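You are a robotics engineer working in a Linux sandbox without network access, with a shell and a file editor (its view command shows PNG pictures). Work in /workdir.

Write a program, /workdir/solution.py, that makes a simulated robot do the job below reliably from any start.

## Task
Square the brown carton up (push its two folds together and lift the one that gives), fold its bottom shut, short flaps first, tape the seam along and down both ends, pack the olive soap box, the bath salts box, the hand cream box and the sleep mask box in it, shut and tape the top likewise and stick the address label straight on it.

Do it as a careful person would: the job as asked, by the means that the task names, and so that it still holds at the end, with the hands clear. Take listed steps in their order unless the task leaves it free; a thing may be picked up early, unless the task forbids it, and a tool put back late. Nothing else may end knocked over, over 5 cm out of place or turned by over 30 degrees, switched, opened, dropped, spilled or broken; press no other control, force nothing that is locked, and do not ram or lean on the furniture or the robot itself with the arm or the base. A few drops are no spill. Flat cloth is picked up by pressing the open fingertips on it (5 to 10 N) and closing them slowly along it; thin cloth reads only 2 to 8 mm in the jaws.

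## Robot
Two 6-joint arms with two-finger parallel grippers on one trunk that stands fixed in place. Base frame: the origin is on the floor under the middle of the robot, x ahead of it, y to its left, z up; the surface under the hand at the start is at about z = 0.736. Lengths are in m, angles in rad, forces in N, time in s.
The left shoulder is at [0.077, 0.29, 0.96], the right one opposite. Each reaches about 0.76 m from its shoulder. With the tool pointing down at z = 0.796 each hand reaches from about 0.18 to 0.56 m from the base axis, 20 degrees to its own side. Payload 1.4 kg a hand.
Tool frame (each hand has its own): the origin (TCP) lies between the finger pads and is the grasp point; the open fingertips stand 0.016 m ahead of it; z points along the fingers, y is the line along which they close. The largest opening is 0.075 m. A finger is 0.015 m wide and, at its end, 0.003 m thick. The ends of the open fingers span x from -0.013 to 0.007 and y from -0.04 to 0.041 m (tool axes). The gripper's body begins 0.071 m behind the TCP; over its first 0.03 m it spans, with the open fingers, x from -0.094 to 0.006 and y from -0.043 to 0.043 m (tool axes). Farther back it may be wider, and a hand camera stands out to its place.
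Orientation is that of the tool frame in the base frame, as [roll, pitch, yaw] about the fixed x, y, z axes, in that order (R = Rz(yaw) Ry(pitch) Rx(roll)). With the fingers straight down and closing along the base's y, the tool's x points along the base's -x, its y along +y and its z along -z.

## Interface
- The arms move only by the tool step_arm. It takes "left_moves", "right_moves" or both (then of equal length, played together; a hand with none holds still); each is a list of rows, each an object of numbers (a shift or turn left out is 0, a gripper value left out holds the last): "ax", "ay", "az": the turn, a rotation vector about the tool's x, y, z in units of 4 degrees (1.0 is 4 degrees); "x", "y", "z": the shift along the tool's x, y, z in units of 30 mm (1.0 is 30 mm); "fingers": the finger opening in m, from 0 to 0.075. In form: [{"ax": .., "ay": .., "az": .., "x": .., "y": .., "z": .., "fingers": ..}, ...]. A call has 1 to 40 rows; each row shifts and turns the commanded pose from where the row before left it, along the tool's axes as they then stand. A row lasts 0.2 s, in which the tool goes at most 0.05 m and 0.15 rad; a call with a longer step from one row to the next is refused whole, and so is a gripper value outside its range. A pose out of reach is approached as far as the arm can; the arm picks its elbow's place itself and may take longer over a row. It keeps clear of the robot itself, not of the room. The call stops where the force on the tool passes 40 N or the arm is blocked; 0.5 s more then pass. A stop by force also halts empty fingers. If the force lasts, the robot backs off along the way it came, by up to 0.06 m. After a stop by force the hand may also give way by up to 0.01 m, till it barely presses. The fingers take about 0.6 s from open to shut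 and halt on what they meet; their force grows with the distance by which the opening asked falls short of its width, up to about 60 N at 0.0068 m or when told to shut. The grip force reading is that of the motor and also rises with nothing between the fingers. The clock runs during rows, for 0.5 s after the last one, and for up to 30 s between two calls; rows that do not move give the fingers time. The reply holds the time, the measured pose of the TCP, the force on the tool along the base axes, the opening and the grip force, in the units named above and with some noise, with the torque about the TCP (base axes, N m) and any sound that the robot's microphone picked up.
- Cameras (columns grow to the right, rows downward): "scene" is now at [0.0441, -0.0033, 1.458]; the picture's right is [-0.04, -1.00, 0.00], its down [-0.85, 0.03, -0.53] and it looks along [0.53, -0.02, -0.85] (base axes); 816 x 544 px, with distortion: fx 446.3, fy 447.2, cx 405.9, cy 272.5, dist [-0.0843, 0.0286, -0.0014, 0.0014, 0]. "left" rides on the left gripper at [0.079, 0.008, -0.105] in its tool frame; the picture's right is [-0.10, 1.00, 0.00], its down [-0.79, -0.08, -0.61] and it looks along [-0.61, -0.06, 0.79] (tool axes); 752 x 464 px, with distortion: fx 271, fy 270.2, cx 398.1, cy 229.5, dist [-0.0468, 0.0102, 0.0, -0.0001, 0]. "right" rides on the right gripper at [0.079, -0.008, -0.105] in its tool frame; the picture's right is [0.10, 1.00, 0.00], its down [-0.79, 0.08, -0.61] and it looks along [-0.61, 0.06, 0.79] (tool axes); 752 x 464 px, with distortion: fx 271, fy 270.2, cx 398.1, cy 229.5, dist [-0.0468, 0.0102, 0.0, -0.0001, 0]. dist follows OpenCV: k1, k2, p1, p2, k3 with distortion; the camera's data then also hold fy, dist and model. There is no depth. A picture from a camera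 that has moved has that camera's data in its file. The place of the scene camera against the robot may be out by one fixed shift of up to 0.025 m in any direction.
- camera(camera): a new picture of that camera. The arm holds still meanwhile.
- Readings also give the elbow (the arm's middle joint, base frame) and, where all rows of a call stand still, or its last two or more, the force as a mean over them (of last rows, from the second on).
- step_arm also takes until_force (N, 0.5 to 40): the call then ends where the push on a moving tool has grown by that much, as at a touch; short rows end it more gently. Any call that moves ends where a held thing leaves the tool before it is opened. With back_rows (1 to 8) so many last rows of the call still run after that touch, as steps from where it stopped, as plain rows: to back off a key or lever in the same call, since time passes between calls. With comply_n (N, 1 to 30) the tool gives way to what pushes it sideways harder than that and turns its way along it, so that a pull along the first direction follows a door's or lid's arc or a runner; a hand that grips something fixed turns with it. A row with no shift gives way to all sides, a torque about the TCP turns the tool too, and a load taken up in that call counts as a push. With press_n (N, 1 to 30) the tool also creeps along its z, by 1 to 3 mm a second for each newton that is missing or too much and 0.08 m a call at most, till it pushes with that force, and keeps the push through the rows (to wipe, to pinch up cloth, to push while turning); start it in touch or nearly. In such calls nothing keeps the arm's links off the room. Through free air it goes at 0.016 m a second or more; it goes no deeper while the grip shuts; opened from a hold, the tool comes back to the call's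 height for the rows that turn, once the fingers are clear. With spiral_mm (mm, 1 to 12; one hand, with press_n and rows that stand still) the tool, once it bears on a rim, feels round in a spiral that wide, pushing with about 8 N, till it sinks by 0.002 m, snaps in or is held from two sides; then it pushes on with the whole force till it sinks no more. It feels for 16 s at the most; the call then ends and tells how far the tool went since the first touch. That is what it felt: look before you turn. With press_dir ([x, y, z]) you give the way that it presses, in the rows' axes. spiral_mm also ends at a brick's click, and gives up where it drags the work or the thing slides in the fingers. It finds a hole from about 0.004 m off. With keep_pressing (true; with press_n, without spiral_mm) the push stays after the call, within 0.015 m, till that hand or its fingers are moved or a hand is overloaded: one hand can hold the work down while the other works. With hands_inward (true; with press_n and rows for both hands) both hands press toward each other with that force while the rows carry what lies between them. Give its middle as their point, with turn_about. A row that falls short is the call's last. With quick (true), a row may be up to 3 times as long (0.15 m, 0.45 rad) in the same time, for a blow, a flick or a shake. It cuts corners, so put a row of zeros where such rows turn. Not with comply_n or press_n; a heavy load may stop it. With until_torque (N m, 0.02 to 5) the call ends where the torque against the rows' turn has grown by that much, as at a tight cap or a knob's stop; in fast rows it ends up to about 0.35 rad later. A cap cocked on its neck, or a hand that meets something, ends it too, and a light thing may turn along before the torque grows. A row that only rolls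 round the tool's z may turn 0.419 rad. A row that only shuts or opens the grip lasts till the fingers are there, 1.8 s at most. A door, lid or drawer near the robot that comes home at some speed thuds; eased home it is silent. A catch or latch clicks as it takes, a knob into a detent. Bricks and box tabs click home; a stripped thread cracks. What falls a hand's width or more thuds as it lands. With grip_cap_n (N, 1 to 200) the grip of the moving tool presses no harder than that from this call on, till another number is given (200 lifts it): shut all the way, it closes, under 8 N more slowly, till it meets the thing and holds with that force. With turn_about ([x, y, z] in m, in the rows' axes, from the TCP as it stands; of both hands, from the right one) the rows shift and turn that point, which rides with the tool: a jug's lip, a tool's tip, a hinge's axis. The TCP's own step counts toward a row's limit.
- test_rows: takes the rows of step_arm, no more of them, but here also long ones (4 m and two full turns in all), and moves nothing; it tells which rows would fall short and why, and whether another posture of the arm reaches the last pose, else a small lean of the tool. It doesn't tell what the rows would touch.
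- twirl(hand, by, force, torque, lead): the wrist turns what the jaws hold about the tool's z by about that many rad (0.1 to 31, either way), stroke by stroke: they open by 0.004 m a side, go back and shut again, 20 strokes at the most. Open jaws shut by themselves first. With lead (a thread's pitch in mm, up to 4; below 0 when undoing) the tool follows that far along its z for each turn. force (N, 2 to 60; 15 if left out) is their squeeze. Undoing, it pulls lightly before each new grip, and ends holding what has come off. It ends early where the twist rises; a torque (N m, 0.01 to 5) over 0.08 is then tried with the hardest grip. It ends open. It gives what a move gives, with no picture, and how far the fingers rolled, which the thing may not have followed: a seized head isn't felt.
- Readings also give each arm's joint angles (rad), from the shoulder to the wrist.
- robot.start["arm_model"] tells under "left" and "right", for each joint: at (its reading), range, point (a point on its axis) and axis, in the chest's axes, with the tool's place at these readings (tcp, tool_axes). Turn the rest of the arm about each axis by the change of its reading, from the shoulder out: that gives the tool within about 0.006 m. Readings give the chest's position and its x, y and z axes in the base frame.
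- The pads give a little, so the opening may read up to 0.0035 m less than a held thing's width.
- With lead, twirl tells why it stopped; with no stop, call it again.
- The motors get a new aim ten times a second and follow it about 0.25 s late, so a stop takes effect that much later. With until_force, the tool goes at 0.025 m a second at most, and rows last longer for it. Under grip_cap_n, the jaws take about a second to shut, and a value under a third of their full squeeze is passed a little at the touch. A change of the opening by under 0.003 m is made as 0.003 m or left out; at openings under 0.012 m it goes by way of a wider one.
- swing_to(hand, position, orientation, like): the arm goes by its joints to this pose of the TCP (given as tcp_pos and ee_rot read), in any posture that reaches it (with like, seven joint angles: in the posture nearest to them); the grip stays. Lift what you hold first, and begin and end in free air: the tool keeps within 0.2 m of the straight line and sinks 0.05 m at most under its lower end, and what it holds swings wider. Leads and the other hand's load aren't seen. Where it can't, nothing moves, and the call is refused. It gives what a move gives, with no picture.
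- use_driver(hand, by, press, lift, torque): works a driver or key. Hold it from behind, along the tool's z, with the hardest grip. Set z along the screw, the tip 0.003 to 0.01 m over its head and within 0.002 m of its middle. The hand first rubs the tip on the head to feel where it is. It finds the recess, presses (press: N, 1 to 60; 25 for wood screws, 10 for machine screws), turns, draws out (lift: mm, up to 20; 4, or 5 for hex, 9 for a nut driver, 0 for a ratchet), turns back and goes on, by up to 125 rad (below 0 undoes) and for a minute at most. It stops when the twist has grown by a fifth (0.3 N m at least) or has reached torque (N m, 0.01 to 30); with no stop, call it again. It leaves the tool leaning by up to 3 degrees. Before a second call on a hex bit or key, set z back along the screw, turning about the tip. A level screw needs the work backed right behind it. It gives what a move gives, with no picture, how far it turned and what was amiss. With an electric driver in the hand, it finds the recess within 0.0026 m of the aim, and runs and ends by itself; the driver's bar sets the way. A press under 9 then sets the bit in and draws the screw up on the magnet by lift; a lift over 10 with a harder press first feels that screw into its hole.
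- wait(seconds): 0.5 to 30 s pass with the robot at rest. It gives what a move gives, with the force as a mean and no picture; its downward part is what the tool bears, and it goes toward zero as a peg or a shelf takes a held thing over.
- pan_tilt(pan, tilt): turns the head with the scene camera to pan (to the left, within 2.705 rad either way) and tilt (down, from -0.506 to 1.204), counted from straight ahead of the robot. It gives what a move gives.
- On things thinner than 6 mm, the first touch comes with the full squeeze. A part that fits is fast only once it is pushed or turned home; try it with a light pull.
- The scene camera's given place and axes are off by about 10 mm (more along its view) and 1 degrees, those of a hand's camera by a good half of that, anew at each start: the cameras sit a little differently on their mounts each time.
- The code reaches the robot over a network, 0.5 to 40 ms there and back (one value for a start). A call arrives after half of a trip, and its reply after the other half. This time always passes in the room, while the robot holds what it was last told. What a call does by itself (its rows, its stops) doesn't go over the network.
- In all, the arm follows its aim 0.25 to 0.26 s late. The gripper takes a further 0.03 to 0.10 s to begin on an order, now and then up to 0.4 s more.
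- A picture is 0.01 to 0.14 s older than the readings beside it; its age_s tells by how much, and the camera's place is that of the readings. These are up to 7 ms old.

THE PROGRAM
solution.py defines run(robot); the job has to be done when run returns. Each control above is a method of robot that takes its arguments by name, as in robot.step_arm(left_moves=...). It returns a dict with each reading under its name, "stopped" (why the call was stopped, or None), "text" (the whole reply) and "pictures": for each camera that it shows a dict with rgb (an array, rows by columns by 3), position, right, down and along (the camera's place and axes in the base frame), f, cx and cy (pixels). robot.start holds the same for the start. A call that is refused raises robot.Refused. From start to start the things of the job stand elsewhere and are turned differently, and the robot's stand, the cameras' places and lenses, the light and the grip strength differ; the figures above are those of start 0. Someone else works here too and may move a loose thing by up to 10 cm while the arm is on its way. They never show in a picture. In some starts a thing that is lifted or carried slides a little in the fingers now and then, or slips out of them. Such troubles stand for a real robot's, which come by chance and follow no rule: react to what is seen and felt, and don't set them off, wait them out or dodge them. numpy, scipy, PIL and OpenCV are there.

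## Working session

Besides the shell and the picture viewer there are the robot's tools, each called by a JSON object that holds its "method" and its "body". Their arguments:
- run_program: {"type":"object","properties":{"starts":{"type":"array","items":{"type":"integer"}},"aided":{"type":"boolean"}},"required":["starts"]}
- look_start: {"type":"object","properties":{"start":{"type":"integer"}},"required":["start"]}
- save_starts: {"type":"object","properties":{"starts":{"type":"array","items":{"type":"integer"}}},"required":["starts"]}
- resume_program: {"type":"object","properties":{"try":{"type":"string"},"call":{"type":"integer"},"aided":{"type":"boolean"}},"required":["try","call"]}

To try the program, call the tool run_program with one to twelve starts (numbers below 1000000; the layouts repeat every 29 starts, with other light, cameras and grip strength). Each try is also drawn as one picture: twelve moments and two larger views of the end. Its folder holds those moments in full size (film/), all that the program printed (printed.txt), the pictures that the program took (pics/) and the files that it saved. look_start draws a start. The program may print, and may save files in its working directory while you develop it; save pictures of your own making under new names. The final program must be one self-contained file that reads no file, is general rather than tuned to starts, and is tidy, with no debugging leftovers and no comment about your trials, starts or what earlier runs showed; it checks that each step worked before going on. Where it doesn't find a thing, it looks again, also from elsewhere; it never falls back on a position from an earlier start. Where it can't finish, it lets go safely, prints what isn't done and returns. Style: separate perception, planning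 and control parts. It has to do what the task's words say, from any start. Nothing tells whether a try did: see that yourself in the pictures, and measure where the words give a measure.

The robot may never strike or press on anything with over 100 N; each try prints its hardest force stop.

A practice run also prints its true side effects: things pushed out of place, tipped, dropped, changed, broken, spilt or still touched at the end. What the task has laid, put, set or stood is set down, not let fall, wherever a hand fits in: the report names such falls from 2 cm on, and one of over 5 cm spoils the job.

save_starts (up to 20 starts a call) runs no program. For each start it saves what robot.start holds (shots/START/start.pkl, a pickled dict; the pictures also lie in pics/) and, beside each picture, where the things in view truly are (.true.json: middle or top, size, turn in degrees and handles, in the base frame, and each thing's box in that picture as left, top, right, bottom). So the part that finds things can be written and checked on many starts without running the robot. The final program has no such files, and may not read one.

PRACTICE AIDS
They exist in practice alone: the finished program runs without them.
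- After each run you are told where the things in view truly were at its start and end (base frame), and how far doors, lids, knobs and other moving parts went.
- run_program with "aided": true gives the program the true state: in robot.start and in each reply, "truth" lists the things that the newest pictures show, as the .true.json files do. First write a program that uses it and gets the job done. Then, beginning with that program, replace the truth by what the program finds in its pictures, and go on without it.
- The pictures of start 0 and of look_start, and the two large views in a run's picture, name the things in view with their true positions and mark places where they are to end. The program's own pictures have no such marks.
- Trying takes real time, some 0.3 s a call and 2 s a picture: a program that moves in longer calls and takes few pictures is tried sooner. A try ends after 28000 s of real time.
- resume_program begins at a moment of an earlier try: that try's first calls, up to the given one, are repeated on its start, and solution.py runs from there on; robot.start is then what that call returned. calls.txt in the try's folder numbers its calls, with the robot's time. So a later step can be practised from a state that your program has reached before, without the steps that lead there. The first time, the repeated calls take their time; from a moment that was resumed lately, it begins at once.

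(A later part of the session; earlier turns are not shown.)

```bash
cd /workdir && sed -n 330,730p src/60_moves.py
```

```text
def draw(do, carton, hand, grip, following, *yaws):
    """Draw the carton by a flap, which a hand holds in the pose grip(carton), to where a manoeuvre can follow."""
    do.among([])
    goal = spot(do, carton.pose[0][2], *yaws)
    way = [carton.at(blend(carton.pose, goal, t)[:2]) for t in np.linspace(0, 1, 4)]
    for carton in way[1:]:
        do.fit_in(carton.pose, CARTON_BALLS if carton.angle > rad(84) else SKEWED_BALLS, FEET)
    do.move(0.015, **{hand: [above(grip(one), 0.004) for one in way] + [grip(carton)]})
    do.release(hand, 0.03)
    do.move(0.02, **{hand: backed(grip(carton), 0.05)})
    do.ahead(following, carton)
    return carton


def fold(do, carton, deepest):
    carton, tilt = fold_flaps(do, carton, deepest)
    do.among(carton.panels())
    do.rest("right")
    return draw(do, carton, "left", lambda carton: long_flap_grip(carton, "left", tilt, 42),
                lambda do, carton: run_tape(do, carton, taping_grip(do)), -80, -55, -30)


# ---- Taping

def gun_load(grip):
    return load_of(grip, GUN_BALLS, GUN_WEIGHT, GUN_CENTRE, ROLLER)


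def take_gun(do, gun, grip, around=()):
    do.among(within_frame(gun, GUN_BOXES) + list(around))
    do.travel(0.06, right=above(compose(gun, grip), 0.07))
    gun = do.see("gun", gun)
    do.among(within_frame(gun, GUN_BOXES) + list(around))
    do.move(0.015, settle=["right"], right=[above(compose(gun, grip), 0.06), compose(gun, grip)])
    do.take("right", 2 * HANDLE[1][1], gun_load(grip))
    do.among(around)
    return gun


def lay_gun(do, gun, grip, around=()):
    do.move(0.012, right=compose(gun, grip))
    do.release("right", 0.035)
    do.among(within_frame(gun, GUN_BOXES) + list(around))
    do.move(0.025, right=above(compose(gun, grip), 0.07))


def move_gun(do, gun, goal):
    """Lay the gun in another pose near by."""
    grip = vec(do.choose(-0.09, -0.07, -0.06), HANDLE[0][0][1], -0.003), tool(0, do.choose(-5, 5, 45))
    gun, lift = take_gun(do, gun, grip), do.choose(0.01, 0.015, 0.1)
    do.move(0.012, right=[above(compose(blend(gun, goal, t), grip), lift) for t in (0.0, 0.5, 1.0)])
    lay_gun(do, goal, grip)
    return goal


def taping_grip(do):
    """The right hand's pose on the gun for taping; the wrist reaches it only if the gun lies well turned to the left."""
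    return vec(-0.06, HANDLE[0][0][1], -0.003), tool(180, do.choose(-15, 0, 8))


def tape(do, carton, gun):
    grip = taping_grip(do)
    gun = take_gun(do, gun, grip, carton.panels())
    do.move(0.025, right=above(compose(gun, grip), 0.08))
    carton, grip = run_tape(do, carton, grip)
    do.travel(right=above(compose(gun, grip), 0.05))
    lay_gun(do, gun, grip, carton.panels())
    return carton


def run_tape(do, carton, grip):
    """Press the long flaps shut and tape up the right end, along the seam and down the left end, where the blade cuts."""
    wall, top, felt = END + 0.0125, TOP + 0.0125, 0.0

    def roller(x, z, elevation, force=(0.0, 0.0, 0.0)):
        pose = holding((x + felt, 0.0, z), rot_y(rad(elevation)) @ rot_x(SQUARE), ROLLER)
        return pushing(compose(compose(carton.pose, pose), grip), carton.pose[1] @ force)

    def roll(*where, **left):
        do.move(0.008, steer=["right"], right=roller(*where), **left)

    rising, falling = do.choose(100, 108, 114), do.choose(34, 40, 43)
    do.among(carton.panels())
    do.bear("right", gun_load(grip))
    do.travel(right=roller(wall + 0.035, 0.01, rising))
    grip = do.see("gun_grip", grip)
    do.bear("right", gun_load(grip))

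    press = partial(touching, carton.pose, R=slanting(carton.pose, do.choose(35, 45, 60)))
    do.travel(OPEN, left=press((-0.075, 0.0, TOP + 0.08)))
    do.see("carton", carton)
    do.among(carton.panels(but=ENDS + SIDES))
    shut = carton.shut(UPPER)
    do.move(0.012, left=press((-0.075, 0.0, TOP + (0.0 if shut else 0.04)), force=(0, 0, 0 if shut else -5)))
    do.move(0.012, {"left": 0.035}, left=press((-0.075, 0.0, TOP), force=(0, 0, -12)))
    carton = do.see("carton", carton.folded(ENDS + SIDES, 90))
    do.among(carton.panels())

    do.move(0.015, settle=["right"], right=roller(wall + 0.012, -0.003, rising))
    roll(wall, -0.003, rising, -5 * X, left=press((-0.075, 0.0, TOP), force=(3, 0, -12)))
    roll(wall, 0.022, rising, -5 * X)
    felt = np.clip(do.see("lags", {"right": np.zeros(3)})["right"] @ carton.pose[1][:, 0] + 0.001, -0.015, 0.015)
    roll(wall, 0.042, rising, -4 * X)
    roll(wall, top + 0.004, 104, left=press((-0.075, 0.0, TOP), force=(0, 0, -12)))
    for x in (0.1, 0.097):
        roll(x, top + 0.004, 100)
    roll(0.097, top, 98, -7 * UP)
    roll(0.06, top, 90, -7 * UP)

    do.move(0.025, left=press((-0.115, 0.0, TOP + 0.05)))
    R = carton.pose[1] @ tool(do.choose(-90, -35, 20), do.choose(20, 50, 62), do.choose(-100, -25, 50))
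    steady = partial(touching, carton.pose, (do.choose(-0.09, -0.06, 0.05), do.choose(0.05, 0.06, 0.066), TOP), R)
    do.travel(0.0, left=above(backed(steady(), 0.03), 0.01))
    for x in (0.02, -0.03, -0.07):
        roll(x, top, 80 + 200 * x, -7 * UP)
    do.move(0.012, left=[steady(), steady((0, 0, -12))])
    roll(-0.102, top, 62, -6 * UP)
    roll(-0.104, top + 0.002, 62)
    roll(-wall - 0.006, top + 0.002, 55)
    roll(-wall - 0.006, 0.04, falling)
    for z, elevation in ((0.04, falling), (0.018, falling), (-0.003, falling), (-0.003, 52), (-0.003, 58)):
        roll(-wall, z, elevation, 4.5 * X, left=steady((-3, 0, -12)))
    roll(-wall - 0.03, -0.003, 56, left=steady((0, 0, -10)))
    do.move(0.02, left=[steady(), above(backed(steady(), 0.03), 0.01)])
    do.rest("left")
    return carton, grip


# ---- Turning the carton over, and moving it

LAYING_LIFTS, RIGHTING_LIFTS = (0.15, 0.165, 0.135, 0.096), (0.11, 0.127, 0.103, 0.0765)


def roll_over(do, carton, height, lifts):
    """Pinch the carton's end walls between the closed fingertips, and roll it a quarter turn away from the robot at these heights.

    The pinch is on the robot's side of its centre of weight, so that it can slip only the way it is to go."""
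    R = {hand: rot_x(rad(do.choose(35, 65, 95))) @ tool(0, SIDE[hand] * do.choose(35, 50, 66), do.choose(-105, -90, -75)) for hand in HANDS}

    def tips(pose, gap, force, down=0.0):
        return {hand: touching(pose, -SIDE[hand] * (END + gap) * X, pose[1] @ R[hand], SIDE[hand] * force * X - down * pose[1][2]) for hand in HANDS}

    start = compose((place(carton.pose, -0.012 * UP), rot_z(heading(carton.pose[1][:, 0]))), (-0.012 * Y, np.eye(3)))
    goal = spot(do, height, -115, -88, -60)
    way = [compose(blend((vec(*start[0][:2], height), start[1]), goal, t), (lift * UP, rot_x(-rad(angle))))
           for t, angle, lift in zip((0.4, 1, 1, 1), (10, 45, 80, 88), lifts)]
    do.among(carton.panels())
    do.travel(0.0, **tips(start, 0.025, 0))
    do.see("carton", carton)
    do.move(0.01, **tips(start, 0, 0))
    do.move(0.01, **tips(start, 0, 11))
    do.among([])
    for pose in way[:-1]:
        do.move(0.015, **tips(pose, 0, 11, -0.5))
    for gap, force, down in ((0, 11, 1.5), (0, 0, 0), (0.025, 0, 0)):
        do.move(0.01, **tips(way[-1], gap, force, down))
    carton = carton.moved(start, compose(goal, (lifts[-1] * UP, rot_x(-SQUARE))))
    do.fit_in(above(goal, 0.03), CARTON_BALLS, FEET)
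    do.fit_in((place(carton.pose, -0.045 * UP), goal[1]), CARTON_BALLS, [(0.0, 0.05, 0.0)])
    return carton


def lay_down(do, carton, height):
    carton = roll_over(do, carton, height, LAYING_LIFTS)
    do.ahead(roll_over, carton, height, RIGHTING_LIFTS)
    return carton


def set_upright(do, carton, height, following):
    carton = roll_over(do, carton, height, RIGHTING_LIFTS).inverted()
    do.ahead(following, carton)
    return carton


def shift_shut(do, carton, following):
    """Slide the carton, whose upper end is shut, to where a manoeuvre can follow."""
    goal = spot(do, carton.pose[0][2], -115, -80, -35)
    way = [blend(carton.pose, goal, t)[:2] for t in (1 / 3, 2 / 3, 1)]
    for pose in way:
        do.fit_in(pose, CARTON_BALLS, FEET)
    slide_carton(do, carton, (carton.pose, vec(END, SHORT / 2 + BOARD, TOP)), way)
    do.ahead(following, carton.at(goal))
    return carton.at(goal)


def shift_open(do, carton, following, wall):
    """Take the open carton by the flap of a wall, and draw it to where a manoeuvre can follow."""
    hand = "left" if wall in (LEFT, NEAR) else "right"
    own = vec(do.choose(-0.42, -0.1, 0.3) * (LONG, SHORT)[wall % 2], 0.0, FLAP - 0.018), tool(0, do.choose(-35, 15, 75), 180 * (wall >= FAR))

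    def grip(carton):
        return compose(carton.flap(wall), own)

    do.among(carton.panels())
    do.travel(0.04, **{hand: backed(grip(carton), 0.06)})
    carton = do.see("carton", carton)
    do.among(carton.panels(but=[wall]))
    do.move(0.015, **{hand: grip(carton)})
    do.take(hand, BOARD)
    return draw(do, carton, hand, grip, following, -115, -80, -30)


def shifts(carton, following):
    """The manoeuvres that move the carton, as it now is, to where another can follow."""
    if not carton.stands():
        ways = [shift_flat] if carton.angle < rad(17) else []
    elif carton.shut(UPPER):
        ways = [shift_shut]
    else:
        ways = [partial(shift_open, wall=wall) for wall in range(4) if carton.flaps[UPPER, wall] < rad(62 if wall in SIDES else 30)]
    return [partial(way, carton=carton, following=following) for way in ways]


# ---- Packing

QUARTERS = ((-1, 1), (1, 1), (-1, -1), (1, -1))
GENTLE = 14


def box_grip(do, half, *leans):
    """A hand's pose on one of the goods, which it holds across its width."""
    return holding((do.choose(-1, 0, 1) * (half[0] - 0.016), 0.0, max(half[2] - 0.024, 0.006 - half[2])), tool(0, do.choose(*leans)))


def pick_box(do, hand, name, box, grip, around):
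    """Take one of the goods. The fingers may come at it askew and nudge its neighbours, and draw it out sideways."""
    (pose, half), opening = box, min(2 * box[1][1] + 0.024, OPEN)
    askew = compose((do.choose(-0.5, 0.0, 0.5) * (opening / 2 - half[1]) * Y, rot_x(rad(do.choose(-12, 0, 12)))), grip)
    aside = vec(do.choose(-0.05, 0.0, 0.05), do.choose(-0.05, 0.0, 0.05), 0.0)

    def at(shift, height):
        return compose(pose, shifted(askew, shift + height * UP))

    do.among([box] + around)
    do.travel(opening, **{hand: at(aside * X, 0.06)})
    pose = do.see("box", pose, name, half, hand)
    do.among([(pose, half)] + around)
    do.mind(2 * box_gaps(stacked(around), place(at(0, 0), TIP + np.outer((-1, 1), opening / 2 * Y))).min() - 0.006)
    do.move(0.02, settle=[hand], **{hand: at(0.8 * aside * X, 0.04)})
    do.move(0.012, **{hand: at(0, 0)})
    do.take(hand, 2 * half[1], load_of(grip, filling(half, 0.012), 1.0), GENTLE)
    do.among(around)
    do.move(0.02, **{hand: [at(0.8 * aside, 0.018), at(aside, 0.05)]})


def put_box(do, hand, box, grip, entry, around, look=lambda: None):
    """Bring a box down from a height to its place, and let go of it. It may come down on an edge, and rock flat."""
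    tilt = rad(do.choose(-26, 0, 26))
    pose = compose(box[0], compose(((0.003 + abs(tilt) * box[1][1]) * UP, rot_x(tilt)), grip))
    over = (pose[0] + (do.choose(-0.04, 0.0, 0.04), do.choose(-0.04, 0.0, 0.04), entry),
            turn(rad([do.choose(-25, 0, 25), do.choose(-25, 0, 25), 0.0])) @ pose[1])
    way = [(pose[0] + (over[0] - pose[0]) * (t * t, t * t, t), blend(pose, over, t * t)[1]) for t in (1.0, 0.75, 0.5, 0.3, 0.15)]
    do.among(around)
    do.travel(**{hand: over})
    look()
    try:
        do.move(0.015, settle=[hand], **{hand: way[1:3]})
        do.move(0.01, **{hand: way[3:] + [pose]})
        do.release(hand, 0.009)
    finally:
        do.withdraw(hand, way[::-1])


def put_in(do, hand, half, grip, carton, packed, loose=()):
    """Set a box down in the next quarter of the carton; it and those packed before are given in the carton's frame.

    The far row goes close to its wall, and gives way up to that when the fingers bring the near row."""
    quarter = QUARTERS[len(packed)]
    x = half[0] + do.choose(0.003, 0.008, 0.015)
    y = SHORT / 2 - half[1] - do.choose(0.007, 0.009, 0.012) if quarter[1] > 0 else do.choose(-0.04, -0.025, -0.005)
    box = (vec(quarter[0] * x, y, half[2] - SHORT_HINGE + BOARD / 2), rot_z(np.pi * (quarter[0] > 0))), half
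    walls = [(compose(pose, (-0.034 * Y, np.eye(3))), size + (0.0, 0.03, 0.0)) for pose, size in carton.panels()[:8]]
    do.mind(1.0, *(box_gaps(stacked([other]), corners((box[0], half + 0.002 * Y))).min() for other in packed))

    def look():
        do.see("carton", carton)
        do.among(walls + within_frame(carton.pose, [(shifted(pose, 0.008 * Y * (pose[0][1] > 0)), size) for pose, size in packed]))

    put_box(do, hand, within_frame(carton.pose, [box])[0], grip, 0.19, carton.panels() + list(loose), look)
    return box


def try_packing(do, carton, halves, hand, packed=()):
    """A rehearsal of packing boxes of these half sizes. The right hand needs room beside the carton, where it is handed them."""
    do.mind(-0.1 * (carton.pose[0][1] + 0.16) if hand == "right" else 1.0)
    for half in halves:
        do.take(hand, 2 * half[1])
        packed = [*packed, put_in(do, hand, half, box_grip(do, half, -30, -10, 20), carton, packed)]


def pack(do, carton, hand, name, box, packed, loose):
    grip = box_grip(do, box[1], -30, -10, 20)
    pick_box(do, hand, name, box, grip, carton.panels() + loose)
    return put_in(do, hand, box[1], grip, carton, packed, loose)


def move_box(do, hand, name, box, goal, around):
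    grip = box_grip(do, box[1], -40, 0, 45)
    pick_box(do, hand, name, box, grip, around)
    put_box(do, hand, (goal, box[1]), grip, 0.06, around)
    return goal


def draw_box(do, hand, name, box):
    """Slide one of the goods out of a tight spot, to where it can be taken."""
    shift = vec(do.choose(-0.2, -0.06, 0.1), do.choose(-0.12, 0.0, 0.12), 0.0)
    way = [shifted(box[0], t * shift) for t in (0.3, 0.65, 1.0)]
    for pose in way:
        do.fit_in(pose, filling(box[1] - 0.008, 0.008), CORNERS[::2] * box[1])
    slide(do, box, way, {hand: (0.0, 0.0)}, partial(do.see, "box", box[0], name, box[1], hand))
    do.ahead(lambda do: pick_box(do, hand, name, (way[-1], box[1]), box_grip(do, box[1], -40, 0, 45), TRUNK))
    return way[-1]


# ---- Labelling

LABEL_SPOT = vec(0.0, -0.037, TOP), np.eye(3)
LABEL_LOAD = Load(np.array([(0.0, 0.0, 0.075, 0.05)]))


def pinch(label, hold, x, z, pitch):
    """The left hand's pose at the label's free end; `hold` is its turn and its offset across the label."""
    return compose(label, holding((x, hold[1], z), tool(hold[0], pitch, 90)))


def take_label(do, carton, label):
    """Peel the label off its feeder by its free end; gives the hold on it."""
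    hold, pitch = (do.choose(-25, 0, 25), do.choose(-0.015, 0.0, 0.015)), do.choose(52, 65, 75)
    do.mind(0.25 * (box_gaps(stacked([carton.bounds()]), place(label, [(-0.13, -0.03, 0.0)])).min() - 0.05))
    do.among(carton.panels() + within_frame(label, [FEEDER]))
    do.travel(0.036, left=pinch(label, hold, -0.075, 0.002, pitch))
    at = partial(pinch, do.see("label", label), hold, pitch=pitch)
    do.move(0.012, settle=["left"], left=[at(-0.07, -0.003), at(-0.039, -0.003)])
    do.take("left", 0.0, most=30)
    do.move(0.008, left=[at(-0.044, 0.017), at(-0.059, 0.057)])
    do.move(0.015, left=at(-0.099, 0.137))
    do.bear("left", LABEL_LOAD)
    hold = 0.78 * hold[0], hold[1]    # as it comes off, the label swings toward the line of the fingers
    do.ahead(lay_label, carton, hold)
    return hold


def dabbing(do):
    """The right hand's rotation for dabbing, in the label's axes."""
    return tool(do.choose(-22, 0, 22), -do.choose(5, 25, 45), 180)


def dabs(label, R, *places):
    """The right hand's poses as it dabs the label down at some places along it."""
    return [touching(label, (x, 0.0, z), label[1] @ R, -force * UP) for x in places for z, force in ((0.014, 0), (0, 0), (0, 7), (0.014, 0))]


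def lay_label(do, carton, hold):
    """Lay the label on the near half of the top and dab its far end down."""
    pitch, R = do.choose(52, 60, 66), dabbing(do)

    def goal():
        return compose(carton.pose, LABEL_SPOT)

    def at(*points):
        return [pinch(goal(), hold, x, z, pitch) for x, z in points]

    do.among(carton.panels())
    do.bear("left", LABEL_LOAD)
    do.travel(0.045, right=above(dabs(goal(), R, 0.12)[0], 0.035))
    do.travel(left=at((-0.013, 0.11))[0])
    carton = do.see("carton", carton)
    do.bear("left", Load())
    do.move(0.01, left=at((-0.013, 0.062), (-0.029, 0.04), (-0.038, 0.012)))
    do.move(0.015, right=dabs(goal(), R, 0.04, 0.015)[:-1])
    do.release("left", 0.014)
    do.move(0.01, left=at((-0.075, 0.018), (-0.13, 0.06)))
    do.move(0.015, right=above(dabs(goal(), R, 0.015)[0], 0.03))


def smooth_label(do, carton, label):
    way = dabs(label, dabbing(do), 0.045, 0.022, 0.0, -0.022, -0.045)
    do.among(carton.panels())
    do.travel(0.045, right=above(way[0], 0.02))
    do.see("carton", carton)
    do.move(0.015, right=way + [above(way[-1], 0.02)])


# ---- Getting clear after a trouble

def back_off(do, hand, pose, work):
    """Lift a hand from where it is."""
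    back = backed(pose, do.choose(0.0, 0.04, 0.06))
    do.among(work)
    do.move(0.015, **{hand: [back, above(back, do.choose(0.0, 0.05, 0.06))]})


def put_back(do, hand, source):
    do.travel(**{hand: above(source, 0.06)})
    do.move(0.012, **{hand: above(source, 0.002)})
```

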